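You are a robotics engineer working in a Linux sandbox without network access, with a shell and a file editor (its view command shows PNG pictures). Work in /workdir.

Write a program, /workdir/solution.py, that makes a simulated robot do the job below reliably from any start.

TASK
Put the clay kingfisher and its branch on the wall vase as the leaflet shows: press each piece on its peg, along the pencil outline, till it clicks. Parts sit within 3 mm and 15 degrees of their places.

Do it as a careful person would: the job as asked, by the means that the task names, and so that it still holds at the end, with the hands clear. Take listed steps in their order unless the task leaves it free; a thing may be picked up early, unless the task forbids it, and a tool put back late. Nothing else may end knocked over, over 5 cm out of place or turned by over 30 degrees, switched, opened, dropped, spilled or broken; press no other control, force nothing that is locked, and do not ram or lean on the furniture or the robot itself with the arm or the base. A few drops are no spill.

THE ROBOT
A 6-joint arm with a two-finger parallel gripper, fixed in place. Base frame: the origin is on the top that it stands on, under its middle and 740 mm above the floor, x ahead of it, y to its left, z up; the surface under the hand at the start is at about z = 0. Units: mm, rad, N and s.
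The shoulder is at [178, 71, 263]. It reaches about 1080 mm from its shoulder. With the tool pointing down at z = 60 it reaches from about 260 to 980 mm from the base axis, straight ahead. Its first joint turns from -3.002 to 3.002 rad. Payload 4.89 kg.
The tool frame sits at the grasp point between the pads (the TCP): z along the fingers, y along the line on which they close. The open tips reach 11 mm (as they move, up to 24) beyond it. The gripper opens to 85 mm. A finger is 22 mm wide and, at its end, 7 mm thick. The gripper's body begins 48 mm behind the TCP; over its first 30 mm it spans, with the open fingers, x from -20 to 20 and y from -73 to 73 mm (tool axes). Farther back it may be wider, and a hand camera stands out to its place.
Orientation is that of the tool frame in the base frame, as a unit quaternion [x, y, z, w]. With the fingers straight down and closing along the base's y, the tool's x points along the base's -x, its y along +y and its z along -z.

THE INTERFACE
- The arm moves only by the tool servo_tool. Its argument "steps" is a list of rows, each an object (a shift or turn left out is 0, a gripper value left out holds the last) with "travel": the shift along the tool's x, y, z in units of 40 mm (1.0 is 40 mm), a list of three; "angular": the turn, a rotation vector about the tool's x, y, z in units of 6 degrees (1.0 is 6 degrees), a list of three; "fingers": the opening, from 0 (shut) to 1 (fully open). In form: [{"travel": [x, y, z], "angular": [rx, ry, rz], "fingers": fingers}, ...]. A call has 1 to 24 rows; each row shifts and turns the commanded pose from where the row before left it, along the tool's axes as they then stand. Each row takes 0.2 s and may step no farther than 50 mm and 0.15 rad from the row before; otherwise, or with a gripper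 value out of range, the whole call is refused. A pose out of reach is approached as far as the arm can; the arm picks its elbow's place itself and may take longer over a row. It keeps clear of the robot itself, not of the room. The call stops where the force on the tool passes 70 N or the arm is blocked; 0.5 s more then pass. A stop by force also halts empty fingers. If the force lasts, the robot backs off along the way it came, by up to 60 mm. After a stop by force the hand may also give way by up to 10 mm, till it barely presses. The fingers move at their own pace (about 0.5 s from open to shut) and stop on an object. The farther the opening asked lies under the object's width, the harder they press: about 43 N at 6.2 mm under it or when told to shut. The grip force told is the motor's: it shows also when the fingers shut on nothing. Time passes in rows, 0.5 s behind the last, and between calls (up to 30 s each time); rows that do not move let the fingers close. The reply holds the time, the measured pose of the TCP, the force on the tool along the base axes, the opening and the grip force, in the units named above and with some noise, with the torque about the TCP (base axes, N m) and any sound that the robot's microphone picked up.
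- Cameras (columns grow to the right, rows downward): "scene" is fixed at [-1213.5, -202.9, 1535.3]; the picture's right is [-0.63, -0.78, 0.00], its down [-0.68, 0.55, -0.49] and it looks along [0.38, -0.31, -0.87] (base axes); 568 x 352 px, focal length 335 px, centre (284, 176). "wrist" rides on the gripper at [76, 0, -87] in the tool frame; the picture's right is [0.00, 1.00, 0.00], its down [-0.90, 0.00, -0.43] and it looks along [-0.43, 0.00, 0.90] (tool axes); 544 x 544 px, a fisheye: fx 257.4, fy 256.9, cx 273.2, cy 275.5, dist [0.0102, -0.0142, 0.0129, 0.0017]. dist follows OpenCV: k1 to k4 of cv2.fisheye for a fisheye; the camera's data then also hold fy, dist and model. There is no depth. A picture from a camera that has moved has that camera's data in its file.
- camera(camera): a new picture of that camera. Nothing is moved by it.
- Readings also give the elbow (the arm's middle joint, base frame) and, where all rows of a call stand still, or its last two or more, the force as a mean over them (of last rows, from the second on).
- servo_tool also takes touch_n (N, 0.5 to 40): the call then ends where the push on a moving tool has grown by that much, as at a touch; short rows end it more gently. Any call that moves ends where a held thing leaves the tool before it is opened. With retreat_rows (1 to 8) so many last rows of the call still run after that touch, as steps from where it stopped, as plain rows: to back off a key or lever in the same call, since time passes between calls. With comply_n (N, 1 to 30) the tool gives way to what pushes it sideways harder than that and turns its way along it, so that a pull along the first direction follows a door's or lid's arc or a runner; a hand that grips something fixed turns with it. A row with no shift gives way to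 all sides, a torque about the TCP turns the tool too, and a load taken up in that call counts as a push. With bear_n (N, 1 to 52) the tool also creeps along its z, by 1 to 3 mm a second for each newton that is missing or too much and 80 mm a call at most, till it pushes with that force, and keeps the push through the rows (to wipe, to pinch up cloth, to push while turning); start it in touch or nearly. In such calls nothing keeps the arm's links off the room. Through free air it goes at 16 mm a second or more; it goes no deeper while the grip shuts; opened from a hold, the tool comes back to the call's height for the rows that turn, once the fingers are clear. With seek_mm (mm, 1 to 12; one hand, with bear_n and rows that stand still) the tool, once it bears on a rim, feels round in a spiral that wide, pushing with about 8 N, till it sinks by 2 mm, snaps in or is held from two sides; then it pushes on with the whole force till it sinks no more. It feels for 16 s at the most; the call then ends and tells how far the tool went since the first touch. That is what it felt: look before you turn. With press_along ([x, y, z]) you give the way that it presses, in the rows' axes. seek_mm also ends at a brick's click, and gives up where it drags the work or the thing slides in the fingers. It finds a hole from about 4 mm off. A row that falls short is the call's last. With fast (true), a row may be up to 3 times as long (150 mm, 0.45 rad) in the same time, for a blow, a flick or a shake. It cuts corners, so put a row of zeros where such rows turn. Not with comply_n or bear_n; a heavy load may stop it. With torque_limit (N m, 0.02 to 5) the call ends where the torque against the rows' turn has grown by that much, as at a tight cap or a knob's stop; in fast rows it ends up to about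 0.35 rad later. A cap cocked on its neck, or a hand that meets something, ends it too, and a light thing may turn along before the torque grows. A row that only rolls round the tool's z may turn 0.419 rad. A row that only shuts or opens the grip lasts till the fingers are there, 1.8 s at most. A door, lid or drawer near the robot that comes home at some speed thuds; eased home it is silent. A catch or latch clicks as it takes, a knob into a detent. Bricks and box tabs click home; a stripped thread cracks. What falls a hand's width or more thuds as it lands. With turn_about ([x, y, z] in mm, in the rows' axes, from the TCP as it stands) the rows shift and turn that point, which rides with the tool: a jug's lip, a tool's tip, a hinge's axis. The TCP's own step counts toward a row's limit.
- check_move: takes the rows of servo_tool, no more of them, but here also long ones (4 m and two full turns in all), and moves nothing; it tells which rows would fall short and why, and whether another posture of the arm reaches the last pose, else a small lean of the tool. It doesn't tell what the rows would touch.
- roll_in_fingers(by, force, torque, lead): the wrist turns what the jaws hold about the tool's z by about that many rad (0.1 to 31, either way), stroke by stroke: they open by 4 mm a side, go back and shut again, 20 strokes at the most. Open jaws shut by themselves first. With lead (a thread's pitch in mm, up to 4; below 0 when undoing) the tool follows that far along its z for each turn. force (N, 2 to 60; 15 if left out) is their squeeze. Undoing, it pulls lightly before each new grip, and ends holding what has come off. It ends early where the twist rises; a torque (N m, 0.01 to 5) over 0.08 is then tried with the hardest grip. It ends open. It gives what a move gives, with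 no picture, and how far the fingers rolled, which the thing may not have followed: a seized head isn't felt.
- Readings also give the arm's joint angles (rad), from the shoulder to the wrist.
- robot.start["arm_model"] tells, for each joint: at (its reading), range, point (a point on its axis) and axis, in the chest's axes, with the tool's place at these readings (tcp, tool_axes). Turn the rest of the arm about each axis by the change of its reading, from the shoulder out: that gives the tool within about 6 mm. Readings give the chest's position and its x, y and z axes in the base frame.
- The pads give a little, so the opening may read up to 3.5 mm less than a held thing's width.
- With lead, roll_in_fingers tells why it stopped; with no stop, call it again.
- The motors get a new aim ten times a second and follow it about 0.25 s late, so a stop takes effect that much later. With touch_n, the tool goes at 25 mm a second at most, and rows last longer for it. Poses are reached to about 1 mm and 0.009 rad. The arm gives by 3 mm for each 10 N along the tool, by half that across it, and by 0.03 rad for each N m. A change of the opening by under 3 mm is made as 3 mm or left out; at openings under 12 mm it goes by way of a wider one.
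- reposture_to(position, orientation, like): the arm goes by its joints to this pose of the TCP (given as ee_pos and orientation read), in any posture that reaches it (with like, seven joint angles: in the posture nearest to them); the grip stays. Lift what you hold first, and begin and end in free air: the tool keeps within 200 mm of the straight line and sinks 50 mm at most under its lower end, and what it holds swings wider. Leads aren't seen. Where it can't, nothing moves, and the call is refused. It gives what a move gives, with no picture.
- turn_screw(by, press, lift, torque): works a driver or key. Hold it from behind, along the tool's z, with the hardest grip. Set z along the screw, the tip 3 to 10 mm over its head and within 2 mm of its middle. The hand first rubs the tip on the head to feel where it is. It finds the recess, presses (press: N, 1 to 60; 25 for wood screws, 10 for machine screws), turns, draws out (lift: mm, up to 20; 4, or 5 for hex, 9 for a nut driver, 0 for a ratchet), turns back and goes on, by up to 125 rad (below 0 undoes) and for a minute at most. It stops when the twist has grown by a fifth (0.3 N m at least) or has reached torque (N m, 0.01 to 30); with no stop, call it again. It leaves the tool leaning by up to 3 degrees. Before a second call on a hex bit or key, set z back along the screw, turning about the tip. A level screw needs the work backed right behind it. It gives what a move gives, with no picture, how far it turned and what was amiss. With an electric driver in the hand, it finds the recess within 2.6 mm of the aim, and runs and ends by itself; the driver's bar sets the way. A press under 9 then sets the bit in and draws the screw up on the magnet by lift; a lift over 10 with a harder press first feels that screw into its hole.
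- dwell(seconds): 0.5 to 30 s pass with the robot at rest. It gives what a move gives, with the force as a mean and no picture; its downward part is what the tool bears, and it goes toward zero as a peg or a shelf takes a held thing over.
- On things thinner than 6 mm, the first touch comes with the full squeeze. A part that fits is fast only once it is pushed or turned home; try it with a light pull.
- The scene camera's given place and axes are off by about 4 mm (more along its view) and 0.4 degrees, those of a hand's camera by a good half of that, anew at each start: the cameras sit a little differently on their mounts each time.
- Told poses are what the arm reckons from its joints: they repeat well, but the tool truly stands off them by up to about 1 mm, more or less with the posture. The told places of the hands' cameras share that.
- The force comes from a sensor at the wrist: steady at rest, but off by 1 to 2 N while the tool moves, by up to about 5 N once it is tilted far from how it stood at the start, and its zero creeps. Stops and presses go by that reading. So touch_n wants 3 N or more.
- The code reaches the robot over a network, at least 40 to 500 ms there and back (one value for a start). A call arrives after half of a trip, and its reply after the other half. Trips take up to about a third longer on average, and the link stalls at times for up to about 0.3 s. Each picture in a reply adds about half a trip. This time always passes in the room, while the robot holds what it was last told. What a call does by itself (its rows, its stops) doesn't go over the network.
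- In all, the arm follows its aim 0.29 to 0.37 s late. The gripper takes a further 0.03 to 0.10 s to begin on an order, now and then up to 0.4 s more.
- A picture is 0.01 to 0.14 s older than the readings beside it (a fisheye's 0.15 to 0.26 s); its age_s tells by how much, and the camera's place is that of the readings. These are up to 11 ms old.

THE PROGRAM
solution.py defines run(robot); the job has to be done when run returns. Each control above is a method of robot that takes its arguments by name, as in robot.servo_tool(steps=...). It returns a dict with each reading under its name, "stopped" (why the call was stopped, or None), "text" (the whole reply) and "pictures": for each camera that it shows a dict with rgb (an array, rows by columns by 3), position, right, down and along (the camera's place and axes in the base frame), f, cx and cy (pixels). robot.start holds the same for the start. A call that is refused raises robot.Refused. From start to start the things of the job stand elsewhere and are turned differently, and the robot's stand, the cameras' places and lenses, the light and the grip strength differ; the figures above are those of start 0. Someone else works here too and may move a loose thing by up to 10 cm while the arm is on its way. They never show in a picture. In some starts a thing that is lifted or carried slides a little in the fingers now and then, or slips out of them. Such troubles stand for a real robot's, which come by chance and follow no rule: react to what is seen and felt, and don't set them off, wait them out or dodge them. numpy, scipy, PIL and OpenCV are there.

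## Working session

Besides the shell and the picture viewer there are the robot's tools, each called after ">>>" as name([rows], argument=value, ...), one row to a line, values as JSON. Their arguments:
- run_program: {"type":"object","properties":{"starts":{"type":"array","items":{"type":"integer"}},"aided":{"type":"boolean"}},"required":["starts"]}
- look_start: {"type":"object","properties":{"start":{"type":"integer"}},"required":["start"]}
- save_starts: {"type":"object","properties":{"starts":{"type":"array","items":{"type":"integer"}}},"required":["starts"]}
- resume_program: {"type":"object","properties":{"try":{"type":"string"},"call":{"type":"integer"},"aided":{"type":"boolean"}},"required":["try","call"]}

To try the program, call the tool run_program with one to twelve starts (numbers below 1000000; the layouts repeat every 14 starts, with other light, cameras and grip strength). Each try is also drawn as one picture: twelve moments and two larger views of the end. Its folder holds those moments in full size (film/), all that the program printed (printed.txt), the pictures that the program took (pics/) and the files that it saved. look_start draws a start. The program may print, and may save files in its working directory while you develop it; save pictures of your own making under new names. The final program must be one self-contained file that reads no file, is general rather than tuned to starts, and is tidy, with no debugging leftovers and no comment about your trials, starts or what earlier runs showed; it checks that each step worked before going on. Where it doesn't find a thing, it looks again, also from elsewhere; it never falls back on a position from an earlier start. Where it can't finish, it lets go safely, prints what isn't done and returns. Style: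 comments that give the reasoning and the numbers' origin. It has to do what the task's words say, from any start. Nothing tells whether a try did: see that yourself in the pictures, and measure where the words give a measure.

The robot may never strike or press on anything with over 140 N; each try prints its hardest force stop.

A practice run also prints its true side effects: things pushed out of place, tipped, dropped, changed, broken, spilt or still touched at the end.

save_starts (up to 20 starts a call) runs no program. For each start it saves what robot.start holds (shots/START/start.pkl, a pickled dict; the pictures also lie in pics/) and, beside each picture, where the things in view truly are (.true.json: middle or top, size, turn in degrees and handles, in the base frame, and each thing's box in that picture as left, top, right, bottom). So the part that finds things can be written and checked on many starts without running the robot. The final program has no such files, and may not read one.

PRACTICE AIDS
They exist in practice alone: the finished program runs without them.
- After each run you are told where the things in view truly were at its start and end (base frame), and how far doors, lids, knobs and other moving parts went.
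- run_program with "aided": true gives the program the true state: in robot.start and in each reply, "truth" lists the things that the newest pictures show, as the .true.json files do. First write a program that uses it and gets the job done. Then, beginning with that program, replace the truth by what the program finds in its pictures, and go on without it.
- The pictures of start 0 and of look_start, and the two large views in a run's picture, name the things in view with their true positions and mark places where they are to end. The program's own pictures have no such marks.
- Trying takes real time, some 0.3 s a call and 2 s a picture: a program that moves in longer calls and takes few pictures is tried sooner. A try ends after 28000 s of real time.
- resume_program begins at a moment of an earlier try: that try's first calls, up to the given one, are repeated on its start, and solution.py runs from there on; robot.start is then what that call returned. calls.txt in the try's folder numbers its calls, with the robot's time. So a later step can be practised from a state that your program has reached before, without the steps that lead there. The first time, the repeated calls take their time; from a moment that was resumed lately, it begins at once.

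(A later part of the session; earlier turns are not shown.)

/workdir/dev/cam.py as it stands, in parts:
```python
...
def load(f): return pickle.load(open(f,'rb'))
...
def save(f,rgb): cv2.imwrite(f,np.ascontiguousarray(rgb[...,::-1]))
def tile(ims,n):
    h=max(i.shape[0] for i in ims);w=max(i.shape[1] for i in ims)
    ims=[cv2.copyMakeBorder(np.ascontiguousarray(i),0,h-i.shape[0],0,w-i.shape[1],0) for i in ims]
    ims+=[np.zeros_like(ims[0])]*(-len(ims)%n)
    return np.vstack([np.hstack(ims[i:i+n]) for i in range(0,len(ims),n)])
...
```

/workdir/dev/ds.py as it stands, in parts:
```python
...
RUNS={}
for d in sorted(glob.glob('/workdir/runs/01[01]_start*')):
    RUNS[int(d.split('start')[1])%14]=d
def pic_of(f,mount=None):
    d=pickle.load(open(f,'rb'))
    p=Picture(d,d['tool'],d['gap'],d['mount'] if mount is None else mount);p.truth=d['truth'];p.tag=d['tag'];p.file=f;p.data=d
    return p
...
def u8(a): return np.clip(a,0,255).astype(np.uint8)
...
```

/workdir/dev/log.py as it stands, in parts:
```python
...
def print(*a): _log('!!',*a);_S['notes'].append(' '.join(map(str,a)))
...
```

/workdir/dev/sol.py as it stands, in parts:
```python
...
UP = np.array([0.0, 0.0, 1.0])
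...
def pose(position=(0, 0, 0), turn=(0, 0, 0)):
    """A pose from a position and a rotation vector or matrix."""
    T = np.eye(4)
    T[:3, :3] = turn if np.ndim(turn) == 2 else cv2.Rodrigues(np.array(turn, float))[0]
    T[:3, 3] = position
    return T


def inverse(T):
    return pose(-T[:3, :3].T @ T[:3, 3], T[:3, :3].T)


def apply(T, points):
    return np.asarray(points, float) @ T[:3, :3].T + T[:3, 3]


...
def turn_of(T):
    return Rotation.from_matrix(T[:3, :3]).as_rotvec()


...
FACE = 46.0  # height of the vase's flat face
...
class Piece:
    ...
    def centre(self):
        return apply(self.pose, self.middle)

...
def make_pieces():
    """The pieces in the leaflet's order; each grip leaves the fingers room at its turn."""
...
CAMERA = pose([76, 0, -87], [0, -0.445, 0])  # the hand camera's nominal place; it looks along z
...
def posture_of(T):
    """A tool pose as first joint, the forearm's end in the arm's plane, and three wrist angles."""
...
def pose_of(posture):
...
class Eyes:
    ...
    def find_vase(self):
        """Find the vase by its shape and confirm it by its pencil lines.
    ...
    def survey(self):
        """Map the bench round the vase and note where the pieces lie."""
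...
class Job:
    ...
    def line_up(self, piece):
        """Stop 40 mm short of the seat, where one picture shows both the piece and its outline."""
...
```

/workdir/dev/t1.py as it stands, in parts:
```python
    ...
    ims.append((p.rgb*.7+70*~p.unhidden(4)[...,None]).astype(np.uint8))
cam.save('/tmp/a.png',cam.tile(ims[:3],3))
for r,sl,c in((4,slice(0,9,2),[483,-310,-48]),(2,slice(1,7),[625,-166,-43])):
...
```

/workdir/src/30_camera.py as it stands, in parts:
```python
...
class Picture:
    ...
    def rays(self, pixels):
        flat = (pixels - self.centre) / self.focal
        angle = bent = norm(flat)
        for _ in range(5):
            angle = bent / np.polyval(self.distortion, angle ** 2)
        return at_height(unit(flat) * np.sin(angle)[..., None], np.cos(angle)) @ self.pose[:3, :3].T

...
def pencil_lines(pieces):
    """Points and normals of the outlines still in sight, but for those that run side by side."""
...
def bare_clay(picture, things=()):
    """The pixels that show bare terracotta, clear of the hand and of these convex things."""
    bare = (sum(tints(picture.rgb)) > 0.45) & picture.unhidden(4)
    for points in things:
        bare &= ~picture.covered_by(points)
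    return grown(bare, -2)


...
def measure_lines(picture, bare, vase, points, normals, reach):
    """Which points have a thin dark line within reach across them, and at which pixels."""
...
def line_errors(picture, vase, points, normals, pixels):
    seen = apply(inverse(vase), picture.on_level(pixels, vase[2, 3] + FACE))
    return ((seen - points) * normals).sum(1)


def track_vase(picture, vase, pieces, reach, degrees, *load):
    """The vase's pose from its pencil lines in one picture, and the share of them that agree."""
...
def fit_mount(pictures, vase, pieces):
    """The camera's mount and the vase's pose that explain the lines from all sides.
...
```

```bash
cd /workdir && L=runs/013_start11/log.txt; n=$(grep -n 'move_to_better_place beak' $L | head -1| cut -d: -f1); sed -n "$n,392p" $L | grep -v 'gap 85\|^locate\|^measure\|^mount\|merit\|located' | cut -c1-200 | head -75; grep ' vase ' $L | cut -c1-60 | tr '\n' ';'
```

```text
move_to_better_place beak
      426.4 2  [334.8 102.1  62.5] F [ 0. -0. -0.] gap 25.1  
      429.1 9  [320.1  65.8  63.9] F [0. 0. 0.] gap 25.1  
      431.0 5  [318.   67.9  52.2] F [-0. -0.  1.] gap 25.1  
      433.0 6 {'touch_n': 8} [314.7  69.7  39.4] F [ 0. -0.  0.] gap 25.1  
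      434.5 2  [314.9  69.8  41.2] F [-1.  1.  8.] gap 14.8  
      436.4 2  [315.   69.8  41.6] F [ 0. -0.  0.] gap 25.1  
      438.6 6  [320.4  65.8  66.4] F [-0. -0. -0.] gap 25.1  
!! beak: the jaws didn't close on it as they should
recover beak
      440.2 4  [320.4  65.8  66.3] F [-0.  0. -0.] gap 25.1  
      442.4 6  [320.4  65.8  90.6] F [-0.  0. -0.] gap 25.1  
    pic 49
    pic 50
    pic 51
move_to_better_place beak
      459.9 2  [353.1  88.3  63.2] F [-0. -1. -0.] gap 25.1  
      462.4 8  [321.9  65.8  63.7] F [-0.  0. -0.] gap 25.1  
      464.4 5  [319.1  66.3  52. ] F [-0. -0.  1.] gap 25.1  
      465.8 3  [318.9  67.3  52. ] F [-0. -0.  0.] gap 25.1  
      468.0 6 {'touch_n': 8} [316.5  69.1  39. ] F [-0.  0.  0.] gap 25.1  
      469.4 2  [316.8  68.6  41.6] F [-1. -0.  8.] gap 13.7  
  took width 11.3 gap 13.7 hold 0.60 tilt 15 held [-1.6  0.2 30.2] [  2. 165.   0.]
      470.6 4  [316.3  69.   59.3] F [-1. -0. -0.] gap 0.0  stopped in row 3: the held thing left the tool; the commanded pose is 
      posture [ -0.34 181.8   55.02  -0.25   0.07   0.26] [-0.342, 0.106, 0.0, 2.681, 2.534, 1.501, 0.262]
    pic 52
!! beak: it slipped out of the fingers
recover beak
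      472.7 4  [316.3  69.   59.3] F [-0. -0. -0.] gap 0.0  
      474.9 6  [316.   69.2  83.6] F [-1. -1. -1.] gap 0.0  
    pic 53
    pic 54
    pic 55
    pic 56
move_to_better_place beak
      496.2 2  [337.3  28.4  62.5] F [-1. -0.  0.] gap 25.1  
      500.9 19  [322.5  65.6  63.4] F [-1.  0. -0.] gap 25.1  
      502.8 5  [320.1  67.4  51.8] F [-0. -0.  1.] gap 25.1  
      504.9 6 {'touch_n': 8} [317.2  69.2  40. ] F [-0.  0.  0.] gap 25.1  
      506.4 2  [317.2  69.2  41.4] F [-2. -1.  6.] gap 13.7  
  took width 11.3 gap 13.7 hold 0.60 tilt 16 held [-2.4  0.2 29.8] [  1. 164.   0.]
      507.6 4  [317.1  69.8  59.2] F [-1. -0. -0.] gap 0.0  stopped in row 3: the held thing left the tool; the commanded pose is 
      posture [ -0.35 182.93  54.98  -0.26   0.08   0.28] [-0.346, 0.11, 0.0, 2.677, 2.529, 1.492, 0.281]
    pic 57
!! beak: it slipped out of the fingers
recover beak
      509.7 4  [317.   69.7  59.1] F [-0. -0. -0.] gap 0.0  
      511.8 6  [316.5  69.9  84.3] F [-1. -0. -0.] gap 0.0  
    pic 58
    pic 59
    pic 60
    pic 61
move_to_better_place beak
      532.7 2  [354.6  89.5  62.5] F [-0. -1.  0.] gap 25.5  
      535.2 8  [322.3  67.3  63.3] F [-0.  0. -0.] gap 25.5  
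      537.0 5  [320.   69.   51.8] F [-0. -0.  0.] gap 25.5  
      539.2 6 {'touch_n': 8} [317.3  71.5  39.2] F [ 0. -1.  0.] gap 25.5  
      540.7 2  [317.4  71.3  40.9] F [-1.  0.  4.] gap 14.4  
      542.6 2  [317.5  71.4  41.2] F [-0. -0. -0.] gap 25.1  
      544.9 7  [322.8  67.   66.6] F [-1.  0.  0.] gap 25.1  
!! beak: the jaws didn't close on it as they should
recover beak
      546.6 4  [322.8  67.   66.6] F [-0.  0. -0.] gap 25.1  
      548.7 6  [322.5  67.1  91.7] F [-1. -0.  0.] gap 25.1  
    pic 62
    pic 63
    pic 64
move_to_better_place beak
      566.5 2  [354.7  89.5  62.8] F [ 0. -0.  0.] gap 25.1  
      569.0 8  [323.1  68.1  63.7] F [ 0. -0. -0.] gap 25.1  
      570.9 5  [321.3  69.2  52.1] F [-0. -0.  0.] gap 25.1  
      572.4 3  [320.2  69.9  51.9] F [-1.  0.  0.] gap 25.1  
      574.5 6 {'touch_n': 8} [318.2  71.6  39.2] F [0. 0. 1.] gap 25.1  
      575.8 2  [318.9  71.2  41.4] F [ 2. -0.  1.] gap 14.1  stopped in row 2: the force on the tool passed its limit at 70 N (the 
      posture [ -0.35 181.54  36.67  -0.25   0.09   0.35] [-0.349, 0.199, 0.0, 2.693, 2.644, 1.484, 0.346]
  vase [ 2.7 -6.3  0. ] [ 0.  0. -0.] 0.42;  vase [-1.3 -1.2  0. ] [0. 0. 0.] 0.32;  vase [6.7 4.2 0. ] [ 0.  0. -0.] 0.41;  vase [4.2 0.8 0. ] [ 0.  0. -0.] 0.77;  vase [ 1.1 -0.3  0. ] [ 0.  0. -0.] 0.78;  vase [-3.   2.4  0. ] [0. 0. 0.] 0.39;  vase [-1.6  7.2  0. ] [ 0.  0. -0.] 0.67;  vase [-1.  -0.3  0. ] [0. 0. 0.] 0.83;  vase [-2.1  1.4  0. ] [ 0.  0. -1.] 0.86;  vase [-0.4  2.4  0. ] [ 0.  0. -0.] 0.71;  vase [-1.5 -1.3  0. ] [0. 0. 0.] 0.88;  vase [ 3.3 -1.3  0. ] [ 0.  0. -0.] 0.91;  vase [0.7 2.  0. ] [0. 0. 0.] 0.84;  vase [-0.8 -0.8  0. ] [0. 0. 0.] 0.93;  vase [0.7 1.8 0. ] [ 0.  0. -0.] 0.83;  vase [-2.2  0.1  0. ] [0. 0. 0.] 0.79;  vase [ 1.9 -2.3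  0. ] [0. 0. 0.] 0.76;  vase [1.  2.6 0. ] [0. 0. 0.] 0.71;  vase [-1.8  0.1  0. ] [0. 0. 0.] 0.96;  vase [ 0.7 -2.5  0. ] [ 0.  0. -1.] 0.69;
```

```bash
cd /workdir && cat > dev/show.py <<'E'
from ds import *
R='/workdir/runs/'+sys.argv[1]+'/'
ims=[]
for n in sys.argv[2:]:
    p=pic_of(glob.glob(R+'%03d_*.pkl'%int(n))[0]); im=u8(p.rgb[30:430,72:472]).copy();cv2.putText(im,n+' '+p.tag,(5,15),0,.5,(255,255,255));ims.append(im)
save('/tmp/a.png',tile(ims,min(4,len(ims))))
E
ls runs/013_start11 | grep 'beak\|fish' | tr '\n' ' ' | sed 's/.pkl//g'
```

```text
046_beak-measure 047_beak-measure 048_beak-measure 049_beak-measure 050_beak-measure 051_beak-measure 052_beak-move_to_better_place 053_beak-locate 054_beak-measure 055_beak-measure 056_beak-measure 057_beak-move_to_better_place 058_beak-locate 059_beak-measure 060_beak-measure 061_beak-measure 062_beak-measure 063_beak-measure 064_beak-measure 065_beak-move_to_better_place 066_beak-measure 067_beak-measure 068_beak-measure 069_beak-measure 070_beak-line_up 120_fish-measure 121_fish-measure 122_fish-measure 123_fish-move_to_better_place 124_fish-measure 125_fish-measure 126_fish-measure 127_fish-move_to_better_place 128_fish-measure 129_fish-measure 130_fish-measure 131_fish-line_up 
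```

```bash
cd /workdir && dev/py dev/show.py 013_start11 46 47 50 52 65 70 120 122
```

```text
(no output)
```

View /tmp/a.png

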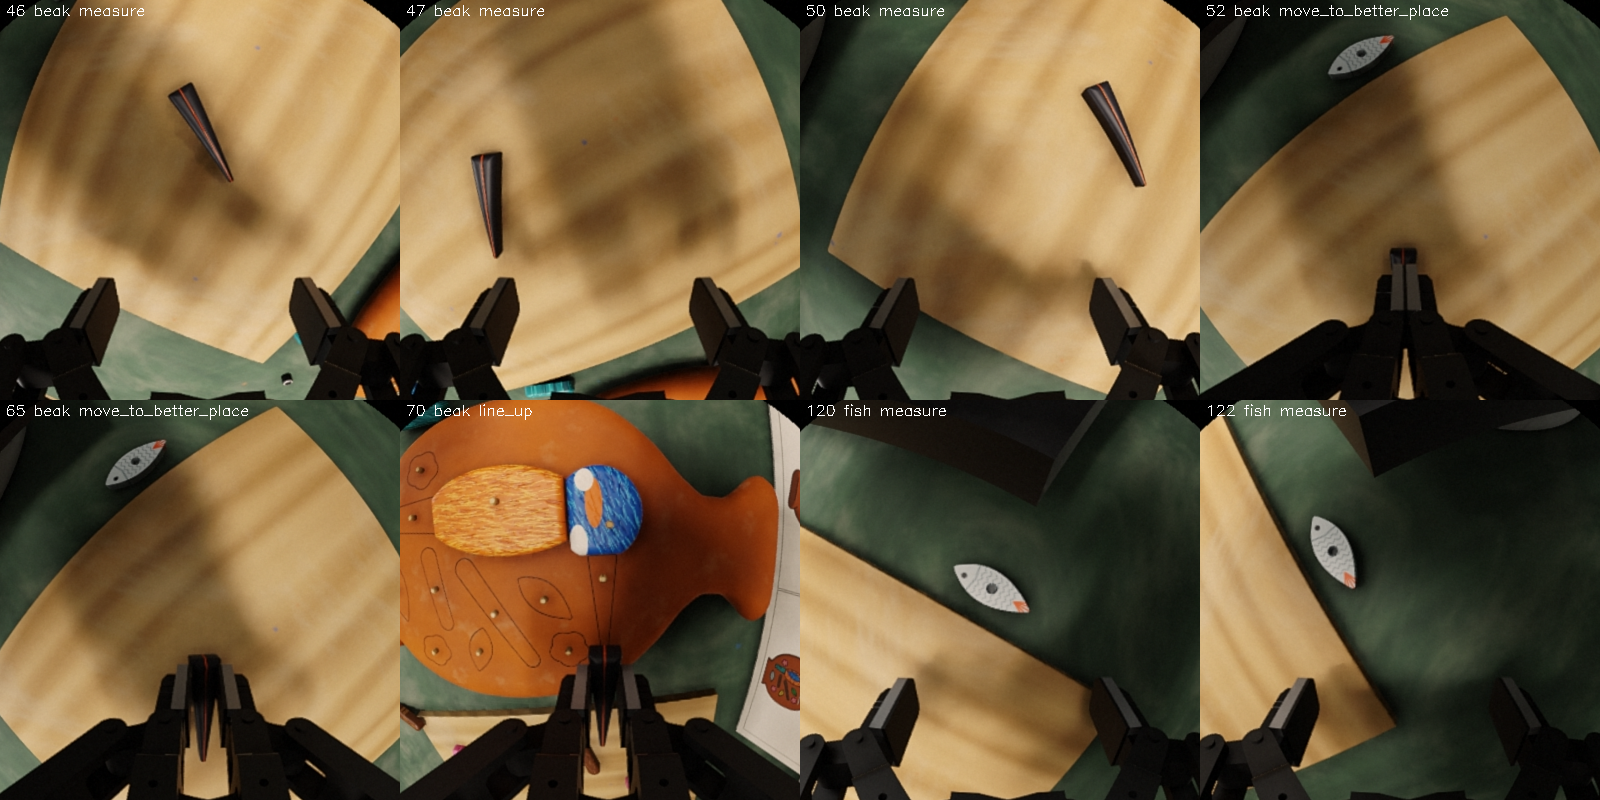

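```bash
cd /workdir && cat > /tmp/a.py <<'E'
from ds import *
def full(p,V,P,load=()):
    pts,nr=pencil_lines(P);bare=bare_clay(p,[apply(V@q.seat,q.points) for q in P if q.seated]+list(load))
    V,_=track_vase(p,V,P,8,1,*load);x=np.zeros(6)
    mv=lambda x:V@pose(x[:3],x[3:]/100)
    for r in (1.5,0.8):
        f,px=measure_lines(p,bare,mv(x),pts,nr,r)
        def er(x):
            W=inverse(mv(x));o=apply(W,p.pose[:3,3]);d=p.rays(px)@W[:3,:3].T
            s=o+d*((FACE-o[2])/d[:,2])[:,None];return np.r_[((s-pts[f])*nr[f]).sum(1),.02*x]
        fit=least_squares(er,x,loss='soft_l1',f_scale=.15);x=fit.x
    return mv(x),np.median(abs(fit.fun)),f.sum()
for R in ('013_start11','013_start6','013_start10'):
    R='/workdir/runs/'+R+'/';fs=sorted(glob.glob(R+'*find_vase.pkl'));s=pic_of(sorted(glob.glob(R+'*survey.pkl'))[0]);M=s.data['mount'];V=s.data['vase']
    print(R,'mount',M[:3,3].round(2),np.degrees(turn_of(M)).round(2),'vase',V[:3,3].round(1))
    P=make_pieces()
    for f in fs[2:]+sorted(glob.glob(R+'*line_up.pkl'))[:1]:
        p=pic_of(f,M);W,m,n=full(p,V,P);c=np.array([0,-25,FACE]);d=apply(W,c)-apply(V,c)
        print('  ',f[-17:-4],posture_of(p.data['tool'])[3:].round(1),'d',d.round(1),'tool',(d@p.data['tool'][:3,:3]).round(1),np.degrees(turn_of(W@inverse(V))).round(2),round(m,2),n)
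E
dev/py /tmp/a.py
```

```text
/workdir/runs/013_start11/ mount [-0.63  4.33  2.41] [ 0.13 -0.34  1.34] vase [625.4  74.3   0.1]
   002_find_vase [-0.  -0.4 -1.5] d [-0.7  0.  -0.3] tool [-0.2  0.7  0.3] [ 0.02 -0.01  0.04] 0.1 762
   003_find_vase [-0.3 -0.9 -1.2] d [-0.6 -0.4 -0.7] tool [-0.3  0.6  0.7] [-0.08 -0.65  0.32] 0.1 636
   004_find_vase [0.3 0.2 2.6] d [ 0.4 -0.2 -0.2] tool [0.2 0.3 0.2] [ 0.3  -0.01  0.11] 0.1 746
   005_find_vase [-0.   0.  -2.6] d [-0.1  0.2  0.1] tool [-0.2 -0.1 -0. ] [-0.14  0.02  0.05] 0.1 787
   006_find_vase [-0.1  0.3 -1.9] d [ 0.5 -0.2  0.4] tool [ 0.1 -0.5 -0.4] [0.07 0.54 0.1 ] 0.1 757
   007_find_vase [-0.4 -0.3 -0.6] d [-0.3  0.   0. ] tool [0.2 0.2 0.1] [-0.28 -0.    0.04] 0.1 637
   008_find_vase [-0.1  0.   0.2] d [ 0.  -0.2  0. ] tool [-0.1 -0.2 -0. ] [0.31 0.22 0.02] 0.1 686
   _body-line_up [ 0.   0.  -1.5] d [-0.9 -0.3 -0.2] tool [0.5 0.8 0.2] [0.09 0.44 0.05] 0.1 734
/workdir/runs/013_start6/ mount [ 2.32 -1.85  0.42] [ 0.04 -0.35  0.18] vase [ 633.2 -170.7   -0.5]
   002_find_vase [-0.2 -0.4 -1.1] d [-0.1  0.1 -0.2] tool [-0.1  0.1  0.2] [-0.06 -0.14  0.  ] 0.1 793
   003_find_vase [-0.6 -0.7 -0.8] d [-0.4 -0.  -0.3] tool [-0.   0.2  0.4] [-0.26 -0.28  0.13] 0.1 640
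   004_find_vase [0.3 0.1 3. ] d [-0.1  0.   0.1] tool [-0.   0.  -0.2] [-0.05 -0.02 -0.  ] 0.1 737
   005_find_vase [ 0.  -0.  -2.2] d [ 0.1  0.1 -0.2] tool [-0.1 -0.1  0.2] [-0.19 -0.09 -0.  ] 0.1 817
   006_find_vase [ 0.   0.3 -1.5] d [-0.  -0.2  0.1] tool [ 0.1 -0.1 -0.1] [-0.01 -0.02 -0.02] 0.1 734
   007_find_vase [-0.5 -0.2 -0.4] d [ 0.   0.1 -0. ] tool [-0.   0.1  0. ] [-0.1  -0.1   0.02] 0.1 717
   008_find_vase [-0.1  0.   0.5] d [0.  0.  0.1] tool [ 0.   0.  -0.1] [-0.05 -0.05 -0.  ] 0.1 719
   _body-line_up [ 0.  -0.  -1.1] d [-0.2  0.2  0.1] tool [ 0.   0.3 -0.1] [-0.01 -0.04 -0.01] 0.1 736
/workdir/runs/013_start10/ mount [1.32 0.92 1.55] [-0.14 -0.18 -0.18] vase [ 572.2 -320.5    0. ]
   002_find_vase [-0.1 -0.4 -1.4] d [ 0.2  0.3 -0.1] tool [-0.3  0.1 -0.1] [ 0.1   0.02 -0.01] 0.1 777
   003_find_vase [-0.4 -0.8 -1.1] d [0.1 0.1 0.1] tool [ 0.1 -0.  -0.2] [-0.   -0.    0.01] 0.11 685
   004_find_vase [0.3 0.1 2.7] d [0.  0.1 0.1] tool [ 0.  -0.1 -0.1] [-0.09  0.09 -0.01] 0.1 730
   005_find_vase [ 0.   0.  -2.5] d [ 0.1  0.1 -0.2] tool [-0.  -0.1  0.2] [-0.07 -0.02 -0.02] 0.1 813
   006_find_vase [-0.1  0.3 -1.8] d [-0.2 -0.   0.1] tool [ 0.1  0.1 -0.1] [-0.06 -0.07 -0.05] 0.11 755
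   007_find_vase [-0.4 -0.3 -0.6] d [-0.1  0.1 -0. ] tool [0.1 0.1 0. ] [-0.   -0.1   0.02] 0.1 687
   008_find_vase [-0.1  0.   0.3] d [ 0.1 -0.1  0. ] tool [-0.1  0.  -0. ] [-0.08 -0.04  0.  ] 0.1 702
   _body-line_up [-0.   0.   1.6] d [-0.1  0.  -0.3] tool [-0.1 -0.1  0.3] [-0.14 -0.23  0.04] 0.1 616
```

```bash
cd /workdir
cat > /tmp/a.py <<'E'
from ds import *
import time
ls=sol.least_squares
def spy(f,x,**k):
    r=ls(f,x,**k)
    if len(x)==10: print('   nfev',r.nfev,'n',len(r.fun),'med',np.median(abs(r.fun)).round(3),r.x.round(1))
    return r
sol.least_squares=spy
for R in ('013_start11','013_start6'):
    R='/workdir/runs/'+R+'/';fs=sorted(glob.glob(R+'*find_vase.pkl'))[3:]
    Q=[pic_of(f,np.eye(4)) for f in fs];V=Q[0].data['vase']
    for i in range(2):
        t=time.time();M,V,s=fit_mount(Q,V,make_pieces());print(M[:3,3].round(2),np.degrees(turn_of(M)).round(2),V[:3,3].round(1),round(s,3),round(time.time()-t,1))
E
dev/py /tmp/a.py
```

```text
   nfev 13 n 4413 med 0.203 [-0.6  4.4  2.4  1.3 -3.  11.   2.7  4.6  0.1 -2.7]
   nfev 5 n 4432 med 0.204 [-0.7  4.4  2.4  1.4 -2.9 11.   2.7  4.6  0.1 -2.7]
   nfev 4 n 4362 med 0.202 [-0.6  4.3  2.4  1.2 -3.  11.7  2.7  4.6  0.1 -2.9]
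[-0.63  4.33  2.41] [ 0.13 -0.34  1.34] [625.4  74.3   0.1] 0.202 1.4
   nfev 16 n 4371 med 0.205 [-0.7  4.3  2.4  1.2 -2.8 10.7 -0.1  0.  -0.   0.2]
   nfev 4 n 4431 med 0.206 [-0.7  4.4  2.4  1.4 -2.9 11.1 -0.  -0.   0.   0.2]
   nfev 4 n 4364 med 0.202 [-0.6  4.3  2.4  1.2 -3.  11.7 -0.   0.  -0.   0. ]
[-0.62  4.32  2.41] [ 0.13 -0.35  1.34] [625.4  74.4   0.1] 0.202 1.4
   nfev 9 n 4243 med 0.129 [ 2.3 -1.9  0.4  0.3 -3.1  1.8 -1.1 -2.1 -0.5 -0.4]
   nfev 8 n 4270 med 0.107 [ 2.3 -1.9  0.4  0.3 -3.   1.6 -1.1 -2.1 -0.5 -0.3]
   nfev 3 n 4282 med 0.106 [ 2.3 -1.9  0.4  0.4 -3.   1.6 -1.1 -2.1 -0.5 -0.3]
[ 2.32 -1.85  0.42] [ 0.04 -0.35  0.18] [ 633.2 -170.7   -0.5] 0.106 1.3
   nfev 12 n 4249 med 0.129 [ 2.3 -1.9  0.4  0.4 -3.1  1.6 -0.   0.  -0.  -0. ]
   nfev 3 n 4273 med 0.107 [ 2.3 -1.9  0.4  0.3 -3.   1.5 -0.   0.  -0.   0. ]
   nfev 3 n 4283 med 0.106 [ 2.3 -1.8  0.4  0.4 -3.   1.6 -0.   0.   0.  -0. ]
[ 2.32 -1.85  0.42] [ 0.04 -0.35  0.18] [ 633.2 -170.7   -0.5] 0.106 1.3
```

```bash
cd /workdir && cat > /tmp/a.py <<'E'
from ds import *
for R in ('013_start11','013_start6','013_start4'):
    R='/workdir/runs/'+R+'/';fs=sorted(glob.glob(R+'*find_vase.pkl'))[2:];s=pic_of(sorted(glob.glob(R+'*survey.pkl'))[0]);M=s.data['mount'];V=s.data['vase']
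    Q=[pic_of(f,M) for f in fs];pts,nr=pencil_lines(make_pieces())
    S=[measure_lines(p,bare_clay(p),V,pts,nr,1.5) for p in Q]
    f0,c0=Q[0].focal.copy(),Q[0].centre.copy()
    print(R,[(inverse(p.data['tool'])@p.told)[:3,3].round(1).tolist() for p in Q[:3]],np.degrees(turn_of(inverse(Q[0].data['tool'])@Q[0].told)).round(1),f0,c0)
    def er(x):
        out=[];W=inverse(V@pose(x[6:9],[x[10]/500,x[11]/500,x[9]/100]))
        for p,(f,px) in zip(Q,S):
            T=p.data['tool'];D=pose_of(posture_of(T)+[0,0,0,x[12]/500,x[13]/500,0])@inverse(T)
            p.pose=D@p.told@pose(x[:3],x[3:6]/500);p.focal=f0+x[14];p.centre=c0+x[15:17]
            p.pose[:3,:3]=pose(turn=x[17:20]/500)[:3,:3]@p.pose[:3,:3]
            o=apply(W,p.pose[:3,3]);d=p.rays(px)@W[:3,:3].T
            s=o+d*((FACE-o[2])/d[:,2])[:,None];out.append(((s-pts[f])*nr[f]).sum(1))
        return np.concatenate(out+[.05*x])
    for name,extra in (('base',[]),('vasetilt',[10,11]),('joints',[10,11,12,13]),('lens',[14,15,16]),('worldrot',[17,18,19])):
        idx=list(range(10))+extra
        def g(y): x=np.zeros(20);x[idx]=y;return er(x)
        r=least_squares(g,np.zeros(len(idx)),loss='soft_l1',f_scale=.15);print('  ',name,np.median(abs(r.fun)).round(3),r.x.round(1))
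E
dev/py /tmp/a.py
```

```text
/workdir/runs/013_start11/ [[75.8, -0.0, -86.5], [75.5, 0.2, -86.7], [76.4, -0.7, -86.0]] [-20.1 -20.   88.6] [257.4 256.9] [272.7 275. ]
   base 0.213 [-1.1  4.5  2.4  1.6 -1.4  4.2 -0.5  0.  -0.   1.6]
   vasetilt 0.213 [-1.1  4.   2.3  0.3 -1.5  4.1 -0.6  0.1  0.1  1.6  1.8  0.3]
   joints 0.15 [-1.7  3.9  2.4 -0.1  0.6  1.4 -0.9 -1.5 -0.   2.3 -1.3  1.4 -0.  -2.3]
   lens 0.217 [-1.1  4.6  1.8 -0.9  0.2  4.2 -0.5  0.  -0.1  1.6  0.9  0.9  1.5]
   worldrot 0.149 [-1.7  4.   2.1  0.1 -0.3  1.3 -0.5 -0.6  0.1  2.8 -1.8 -0.7  3.1]
/workdir/runs/013_start6/ [[74.9, -0.0, -86.9], [74.9, 0.1, -86.8], [75.8, -0.4, -86.8]] [-20.  -20.1  88.5] [257.4 256.9] [272.7 275. ]
   base 0.12 [ 2.2 -1.8  0.4  0.6 -2.6  0.4 -0.1  0.  -0.   0.2]
   vasetilt 0.122 [ 2.2 -1.8  0.4  0.5 -2.8  0.   0.   0.  -0.   0.3  0.1 -1.2]
   joints 0.119 [ 2.  -1.8  0.3  0.4 -2.2 -1.2 -0.4 -0.3  0.   0.6 -0.4 -0.5 -0.6 -0.3]
   lens 0.12 [ 2.2 -1.8  0.6  0.1 -1.8  0.3 -0.1  0.   0.   0.3 -0.4  0.4  0.3]
   worldrot 0.116 [ 2.  -1.7  0.3  0.8 -2.3 -1.2 -0.4  0.   0.   0.8  0.5  0.4  0.9]
/workdir/runs/013_start4/ [[74.9, -1.0, -86.8], [75.3, -0.3, -86.7], [76.3, -0.1, -86.0]] [-19.9 -19.9  88.3] [257.4 256.9] [272.7 275. ]
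   base 0.133 [ 0.6 -1.4 -1.3 -0.4 -1.7  2.7  0.1  0.  -0.  -0.3]
   vasetilt 0.132 [ 0.5 -1.4 -1.3 -0.3 -1.6  2.8  0.1  0.  -0.  -0.3 -0.2  0.4]
   joints 0.131 [ 0.4 -1.4 -1.3 -0.3 -1.3  2.2 -0.1 -0.1  0.  -0.2 -0.4  0.6 -0.2 -0.2]
   lens 0.13 [ 0.5 -1.4 -1.6 -1.  -3.5  2.7  0.1  0.  -0.  -0.3  0.4 -1.1  0.3]
   worldrot 0.132 [ 0.7 -1.5 -1.3 -0.5 -1.9  3.4  0.2  0.  -0.  -0.5 -0.  -0.  -0.3]
```

```bash
cd /workdir && cat > /tmp/a.py <<'E'
from ds import *
for R in ('013_start11','013_start6'):
    L=[];Rs=[]
    for f in sorted(glob.glob('/workdir/runs/'+R+'/[0-9]*.pkl')):
        d=pickle.load(open(f,'rb'));C=inverse(d['tool'])@pose(d['position'],np.c_[d['right'],d['down'],d['along']])
        if not L: C0=C
        L.append(np.r_[C[:3,3],np.degrees(turn_of(C@inverse(C0)))]);Rs.append(d['tool'][:3,:3])
    L=np.array(L);print(np.median(L,0).round(2),L.std(0).round(2));print((L-np.median(L,0))[:12].round(2))
print({k:v for k,v in d.items() if k in('position','right','age_s')},d.keys())
E
dev/py /tmp/a.py; head -30 runs/013_start11/calls.txt | cut -c1-200; grep -n "camera(" dev/*.py | grep -v sol.py | cut -c1-200
```

```text
[ 76.73  -0.03 -86.05  -0.01  -0.03  -0.02] [0.45 0.62 0.19 0.05 0.05 0.04]
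[[-0.48  0.88 -0.01  0.01  0.03  0.02]
 [-0.2   0.72  0.11 -0.02 -0.06 -0.  ]
 [-0.92 -0.01 -0.4  -0.12 -0.08  0.05]
 [-1.27  0.2  -0.69 -0.13 -0.03 -0.1 ]
 [-0.32 -0.67  0.09  0.03 -0.04 -0.02]
 [-0.92 -0.55  0.11 -0.02 -0.06 -0.  ]
 [-0.83 -0.31  0.12 -0.06 -0.06 -0.06]
 [-1.09  0.39 -0.47 -0.14 -0.    0.05]
 [-0.08  0.84  0.19  0.03  0.01 -0.08]
 [ 0.22  1.2  -0.11  0.01  0.03  0.05]
 [ 0.65  0.43  0.06  0.03 -0.03  0.05]
 [-0.04  0.45  0.26 -0.05 -0.08 -0.02]]
[ 75.71   0.29 -86.5    0.09  -0.05  -0.06] [0.43 0.45 0.17 0.1  0.1  0.05]
[[ 0.43 -0.04  0.1  -0.09  0.05  0.06]
 [-0.31  0.21 -0.25  0.02 -0.1  -0.08]
 [-0.81 -0.33 -0.43  0.07  0.    0.07]
 [-0.82 -0.18 -0.32  0.03  0.    0.1 ]
 [ 0.05 -0.66 -0.34  0.01  0.17  0.03]
 [-0.41 -1.    0.02  0.13  0.06  0.02]
 [-0.06 -0.11  0.44  0.27 -0.06 -0.01]
 [-0.43  0.06 -0.31 -0.03 -0.11 -0.04]
 [ 0.07  0.25 -0.04 -0.14 -0.03  0.03]
 [ 0.44  0.29  0.08 -0.11  0.02 -0.  ]
 [ 0.85  0.24  0.22 -0.17 -0.01  0.05]
 [ 0.12  0.6   0.05 -0.03 -0.13  0.01]]
{'position': array([ 522.1, -190.1,  211.6]), 'right': array([ 0.4955,  0.8686, -0.0009]), 'age_s': 0.192} dict_keys(['position', 'right', 'down', 'along', 'f', 'cx', 'cy', 'fy', 'dist', 'model', 'age_s', 'rgb', 'tool', 'gap', 'mount', 'truth', 'tag', 'vase', 'held', 'bench', 'poses'])
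1 1.4 s servo_tool
2 3.4 s servo_tool
3 3.8 s camera
4 8.8 s servo_tool
5 9.1 s camera
6 15.2 s servo_tool
7 18.4 s servo_tool
8 18.7 s camera
9 19.4 s check_move
10 22.9 s servo_tool
11 23.2 s camera
12 23.7 s check_move
13 28.4 s servo_tool
14 33.1 s servo_tool
15 37.8 s servo_tool
16 38.2 s camera
17 38.6 s check_move
18 44.5 s servo_tool
19 50.2 s servo_tool
20 50.5 s camera
21 50.9 s check_move
22 54.2 s servo_tool
23 54.5 s camera
24 55.0 s check_move
25 59.7 s servo_tool
26 60.0 s camera
27 60.5 s check_move
28 64.2 s servo_tool
29 64.5 s camera
30 66.6 s check_move
dev/base.py:35:        rep=s.r.camera(camera='wrist')
dev/e3.py:41:    robot.camera(camera='scene')
dev/e5.py:9:        d=dict(robot.camera(camera='scene')['pictures']['scene']);d['ee']=A.p.copy();d['R']=A.R.copy();d['gap']=A.last['finger_gap'];pickle.dump(d,open(f'{A.n:03d}_{n}.pkl','wb'));A.n+=1
dev/e6.py:5:        d=dict(robot.camera(camera='scene')['pictures']['scene']);d['ee']=A.p.copy();d['R']=A.R.copy();d['gap']=A.last['finger_gap'];pickle.dump(d,open(f'{A.n:03d}_{n}.pkl','wb'));A.n+=1
dev/hook.py:4:    rep=self.arm.robot.camera(camera="wrist");d=dict(rep["pictures"]["wrist"])
dev/log.py:12:    rep=self.arm.listen(self.arm.robot.camera(camera="wrist"));d=dict(rep["pictures"]["wrist"])
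```

```bash
cd /workdir && cat > /tmp/a.py <<'E'
from ds import *
for R in ('013_start11','013_start6','013_start4','013_start10'):
    L=[];Rs=[]
    for f in sorted(glob.glob('/workdir/runs/'+R+'/[0-9]*.pkl')):
        d=pickle.load(open(f,'rb'));C=inverse(d['tool'])@pose(d['position'],np.c_[d['right'],d['down'],d['along']])
        if not L: C0=C
        L.append(np.r_[C[:3,3],np.degrees(turn_of(C@inverse(C0)))]);Rs.append(np.c_[np.eye(3),d['tool'][:3,:3].T])
    L=np.array(L);A=np.vstack(Rs)
    for b in (L[:,:3].ravel(),L[:,3:].ravel()):
        x=np.linalg.lstsq(A,b,rcond=None)[0];print(R,x.round(2),'res',(b-A@x).reshape(-1,3).std(0).round(2),'raw',b.reshape(-1,3).std(0).round(2))
E
dev/py /tmp/a.py; sed -n 28,38p dev/base.py | cut -c1-220
```

```text
013_start11 [ 76.46  -0.02 -86.74   0.1    0.75  -0.68] res [0.17 0.18 0.16] raw [0.45 0.62 0.19]
013_start11 [-0.02 -0.04 -0.15  0.03  0.02 -0.13] res [0.05 0.04 0.04] raw [0.05 0.05 0.04]
013_start6 [ 75.69  -0.   -86.9    0.38   0.48  -0.4 ] res [0.16 0.16 0.15] raw [0.43 0.45 0.17]
013_start6 [ 0.12 -0.01 -0.16 -0.02 -0.13 -0.11] res [0.04 0.04 0.04] raw [0.1  0.1  0.05]
013_start4 [ 75.68   0.   -86.9    0.63  -0.32  -0.45] res [0.18 0.17 0.17] raw [0.44 0.53 0.19]
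013_start4 [0.07 0.02 0.03 0.   0.01 0.03] res [0.04 0.05 0.04] raw [0.04 0.05 0.04]
013_start10 [ 75.68  -0.01 -86.79  -0.18  -0.55  -0.23] res [0.15 0.15 0.18] raw [0.37 0.44 0.19]
013_start10 [ 0.07  0.01 -0.04  0.01 -0.02 -0.04] res [0.04 0.04 0.04] raw [0.04 0.04 0.04]
        R=s.R if R is None else R
        rows=s.rows(p,R,fingers,step)
        for i in range(0,len(rows),24):
            rep=s.take(s.r.servo_tool(steps=rows[i:i+24],**k))
            if rep['stopped']: print('STOP',rep['stopped']);break
        return rep
    def pic(s,name):
        rep=s.r.camera(camera='wrist')
        d=dict(rep['pictures']['wrist']);d['ee']=s.p.copy();d['R']=s.R.copy();d['truth']=rep.get('truth');d['gap']=s.last.get('finger_gap')
        pickle.dump(d,open(f'{s.n:03d}_{name}.pkl','wb'));s.n+=1
        return rep
```

```bash
cd /workdir && cat > /tmp/a.py <<'E'
from ds import *
NOM=CAMERA@pose(turn=np.pi/2*UP)
for R in ('013_start11','013_start6','013_start4','013_start10'):
    R='/workdir/runs/'+R+'/';fs=sorted(glob.glob(R+'*find_vase.pkl'))[2:];s=pic_of(sorted(glob.glob(R+'*survey.pkl'))[0]);M=s.data['mount'];V=s.data['vase']
    Q=[pic_of(f,M) for f in fs];pts,nr=pencil_lines(make_pieces())
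    S=[measure_lines(p,bare_clay(p),V,pts,nr,1.5) for p in Q];print(R)
    def er(x,src):
        out=[];W=V@pose(x[6:9],x[9]/100*UP)
        for i,(p,(f,px)) in enumerate(zip(Q,S)):
            p.pose=(p.told if src=='cam' else p.data['tool']@NOM)@pose(x[:3],x[3:6]/500)
            p.pose[:3,:3]=pose(turn=x[10:13]/500)[:3,:3]@p.pose[:3,:3];p.pose[:3,3]+=x[13+3*i:16+3*i]
            out.append(line_errors(p,W,pts[f],nr[f],px))
        return np.concatenate(out+[.05*x[:13],.4*x[13:]])
    N=13+3*len(Q)
    for src in ('cam','tool'):
      for name,extra in (('base',[]),('worldrot',[10,11,12]),('free',list(range(13,N))),('all',list(range(10,N)))):
        idx=list(range(10))+extra
        def g(y): x=np.zeros(N);x[idx]=y;return er(x,src)
        r=least_squares(g,np.zeros(len(idx)),loss='soft_l1',f_scale=.15,max_nfev=25);x=np.zeros(N);x[idx]=r.x
        print('  ',src,name,np.median(abs(r.fun)).round(3),x[:13].round(1),x[13:].std().round(2))
E
dev/py /tmp/a.py
```

```text
/workdir/runs/013_start11/
   cam base 0.212 [-1.1  4.5  2.4  1.6 -1.4  4.2 -0.5  0.  -0.   1.6  0.   0.   0. ] 0.0
   cam worldrot 0.148 [-1.7  4.   2.1  0.1 -0.3  1.3 -0.5 -0.6  0.1  2.8 -1.8 -0.7  3.1] 0.0
   cam free 0.111 [-1.4  4.3  2.2  0.8 -0.6  3.  -0.6 -0.1  0.2  1.9  0.   0.   0. ] 0.3
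   cam all 0.106 [-1.6  4.   2.1 -0.1 -0.5  2.8 -0.4 -0.4  0.2  2.4 -1.2 -0.8  2.5] 0.17
   tool base 0.204 [-1.7  4.   2.5  1.8 -0.1  2.5 -0.5 -0.8  0.6  2.2  0.   0.   0. ] 0.0
   tool worldrot 0.176 [-2.   3.6  2.3  0.6  0.6  0.6 -0.5 -1.2  0.7  2.9 -1.2 -0.4  1.7] 0.0
   tool free 0.111 [-1.6  3.6  2.4  0.6 -0.3  2.8 -0.5 -0.9  0.6  2.1  0.   0.   0. ] 0.26
   tool all 0.11 [-1.7  3.3  2.3 -0.5 -0.2  2.5 -0.3 -1.3  0.7  2.4 -1.3 -0.6  1.1] 0.2
/workdir/runs/013_start6/
   cam base 0.12 [ 2.2 -1.8  0.4  0.6 -2.6  0.4 -0.1  0.  -0.   0.2  0.   0.   0. ] 0.0
   cam worldrot 0.116 [ 2.  -1.7  0.3  0.8 -2.3 -1.2 -0.4  0.   0.   0.8  0.5  0.4  0.9] 0.0
   cam free 0.105 [ 1.9 -1.9  0.3  0.2 -1.8 -0.8 -0.1 -0.   0.1  0.5  0.   0.   0. ] 0.14
   cam all 0.102 [ 1.9 -1.9  0.3  0.2 -2.  -1.1 -0.5 -0.1  0.   0.7  0.6  0.7  0.8] 0.11
   tool base 0.131 [ 1.8 -1.7  0.3  0.2 -1.7 -1.1 -0.5 -0.8  0.6  0.8  0.   0.   0. ] 0.0
   tool worldrot 0.129 [ 2.  -1.9  0.3 -0.4 -2.1 -0.9 -0.7 -0.9  0.6  0.6 -0.   0.7 -0.5] 0.0
   tool free 0.105 [ 1.9 -1.8  0.4 -0.2 -1.9 -1.7 -0.5 -0.8  0.5  0.8  0.   0.   0. ] 0.12
   tool all 0.103 [ 1.9 -1.7  0.5  0.3 -1.8 -1.4 -0.4 -0.6  0.5  0.7  0.3 -0.7 -0.4] 0.14
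/workdir/runs/013_start4/
   cam base 0.132 [ 0.6 -1.4 -1.3 -0.4 -1.7  2.7  0.1  0.  -0.  -0.3  0.   0.   0. ] 0.0
   cam worldrot 0.131 [ 0.7 -1.5 -1.3 -0.5 -1.9  3.4  0.2  0.  -0.  -0.5 -0.  -0.  -0.3] 0.0
   cam free 0.105 [ 0.4 -1.5 -1.4 -0.7 -1.3  1.   0.  -0.   0.   0.   0.   0.   0. ] 0.13
   cam all 0.105 [ 0.4 -1.3 -1.3 -0.2 -1.2  1.3  0.1  0.2  0.  -0.   0.5 -0.5  0. ] 0.16
   tool base 0.118 [ 0.4 -1.3 -1.  -0.7 -1.3  1.  -0.5 -0.2  0.3 -0.   0.   0.   0. ] 0.0
   tool worldrot 0.115 [ 0.4 -1.1 -1.  -0.3 -1.4  1.7 -0.4 -0.   0.3 -0.2  0.1 -0.5 -0.2] 0.0
   tool free 0.105 [ 0.3 -1.3 -1.1 -0.7 -1.2  1.3 -0.5 -0.2  0.3 -0.1  0.   0.   0. ] 0.09
   tool all 0.105 [ 0.3 -1.1 -1.  -0.3 -1.1  1.5 -0.5 -0.   0.3 -0.1  0.3 -0.5 -0.1] 0.09
/workdir/runs/013_start10/
   cam base 0.137 [ 1.2  1.   1.5 -1.  -1.2 -2.8 -0.1  0.  -0.   0.3  0.   0.   0. ] 0.0
   cam worldrot 0.13 [ 1.2  1.2  1.6 -0.1 -1.3 -2.8 -0.3  0.3 -0.   0.3  1.  -0.1  0.1] 0.0
   cam free 0.107 [ 1.3  0.9  1.6 -1.1 -1.7 -0.8  0.   0.  -0.1 -0.2  0.   0.   0. ] 0.11
   cam all 0.106 [ 1.3  1.   1.6 -0.8 -1.7 -0.8 -0.1  0.1 -0.1 -0.2  0.4 -0.  -0. ] 0.11
   tool base 0.125 [ 1.2  1.1  1.9 -1.4 -1.3 -2.  -0.4  0.5  0.2  0.2  0.   0.   0. ] 0.0
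   tool worldrot 0.121 [ 1.   1.2  1.8 -0.9 -1.  -2.5 -0.4  0.6  0.3  0.4  0.1 -0.3  0.6] 0.0
   tool free 0.111 [ 1.3  1.1  1.9 -1.3 -1.6 -0.6 -0.3  0.5  0.2 -0.1  0.   0.   0. ] 0.1
   tool all 0.112 [ 1.2  1.2  1.9 -1.  -1.6 -0.5 -0.3  0.6  0.2 -0.   0.3 -0.3  0.5] 0.09
```

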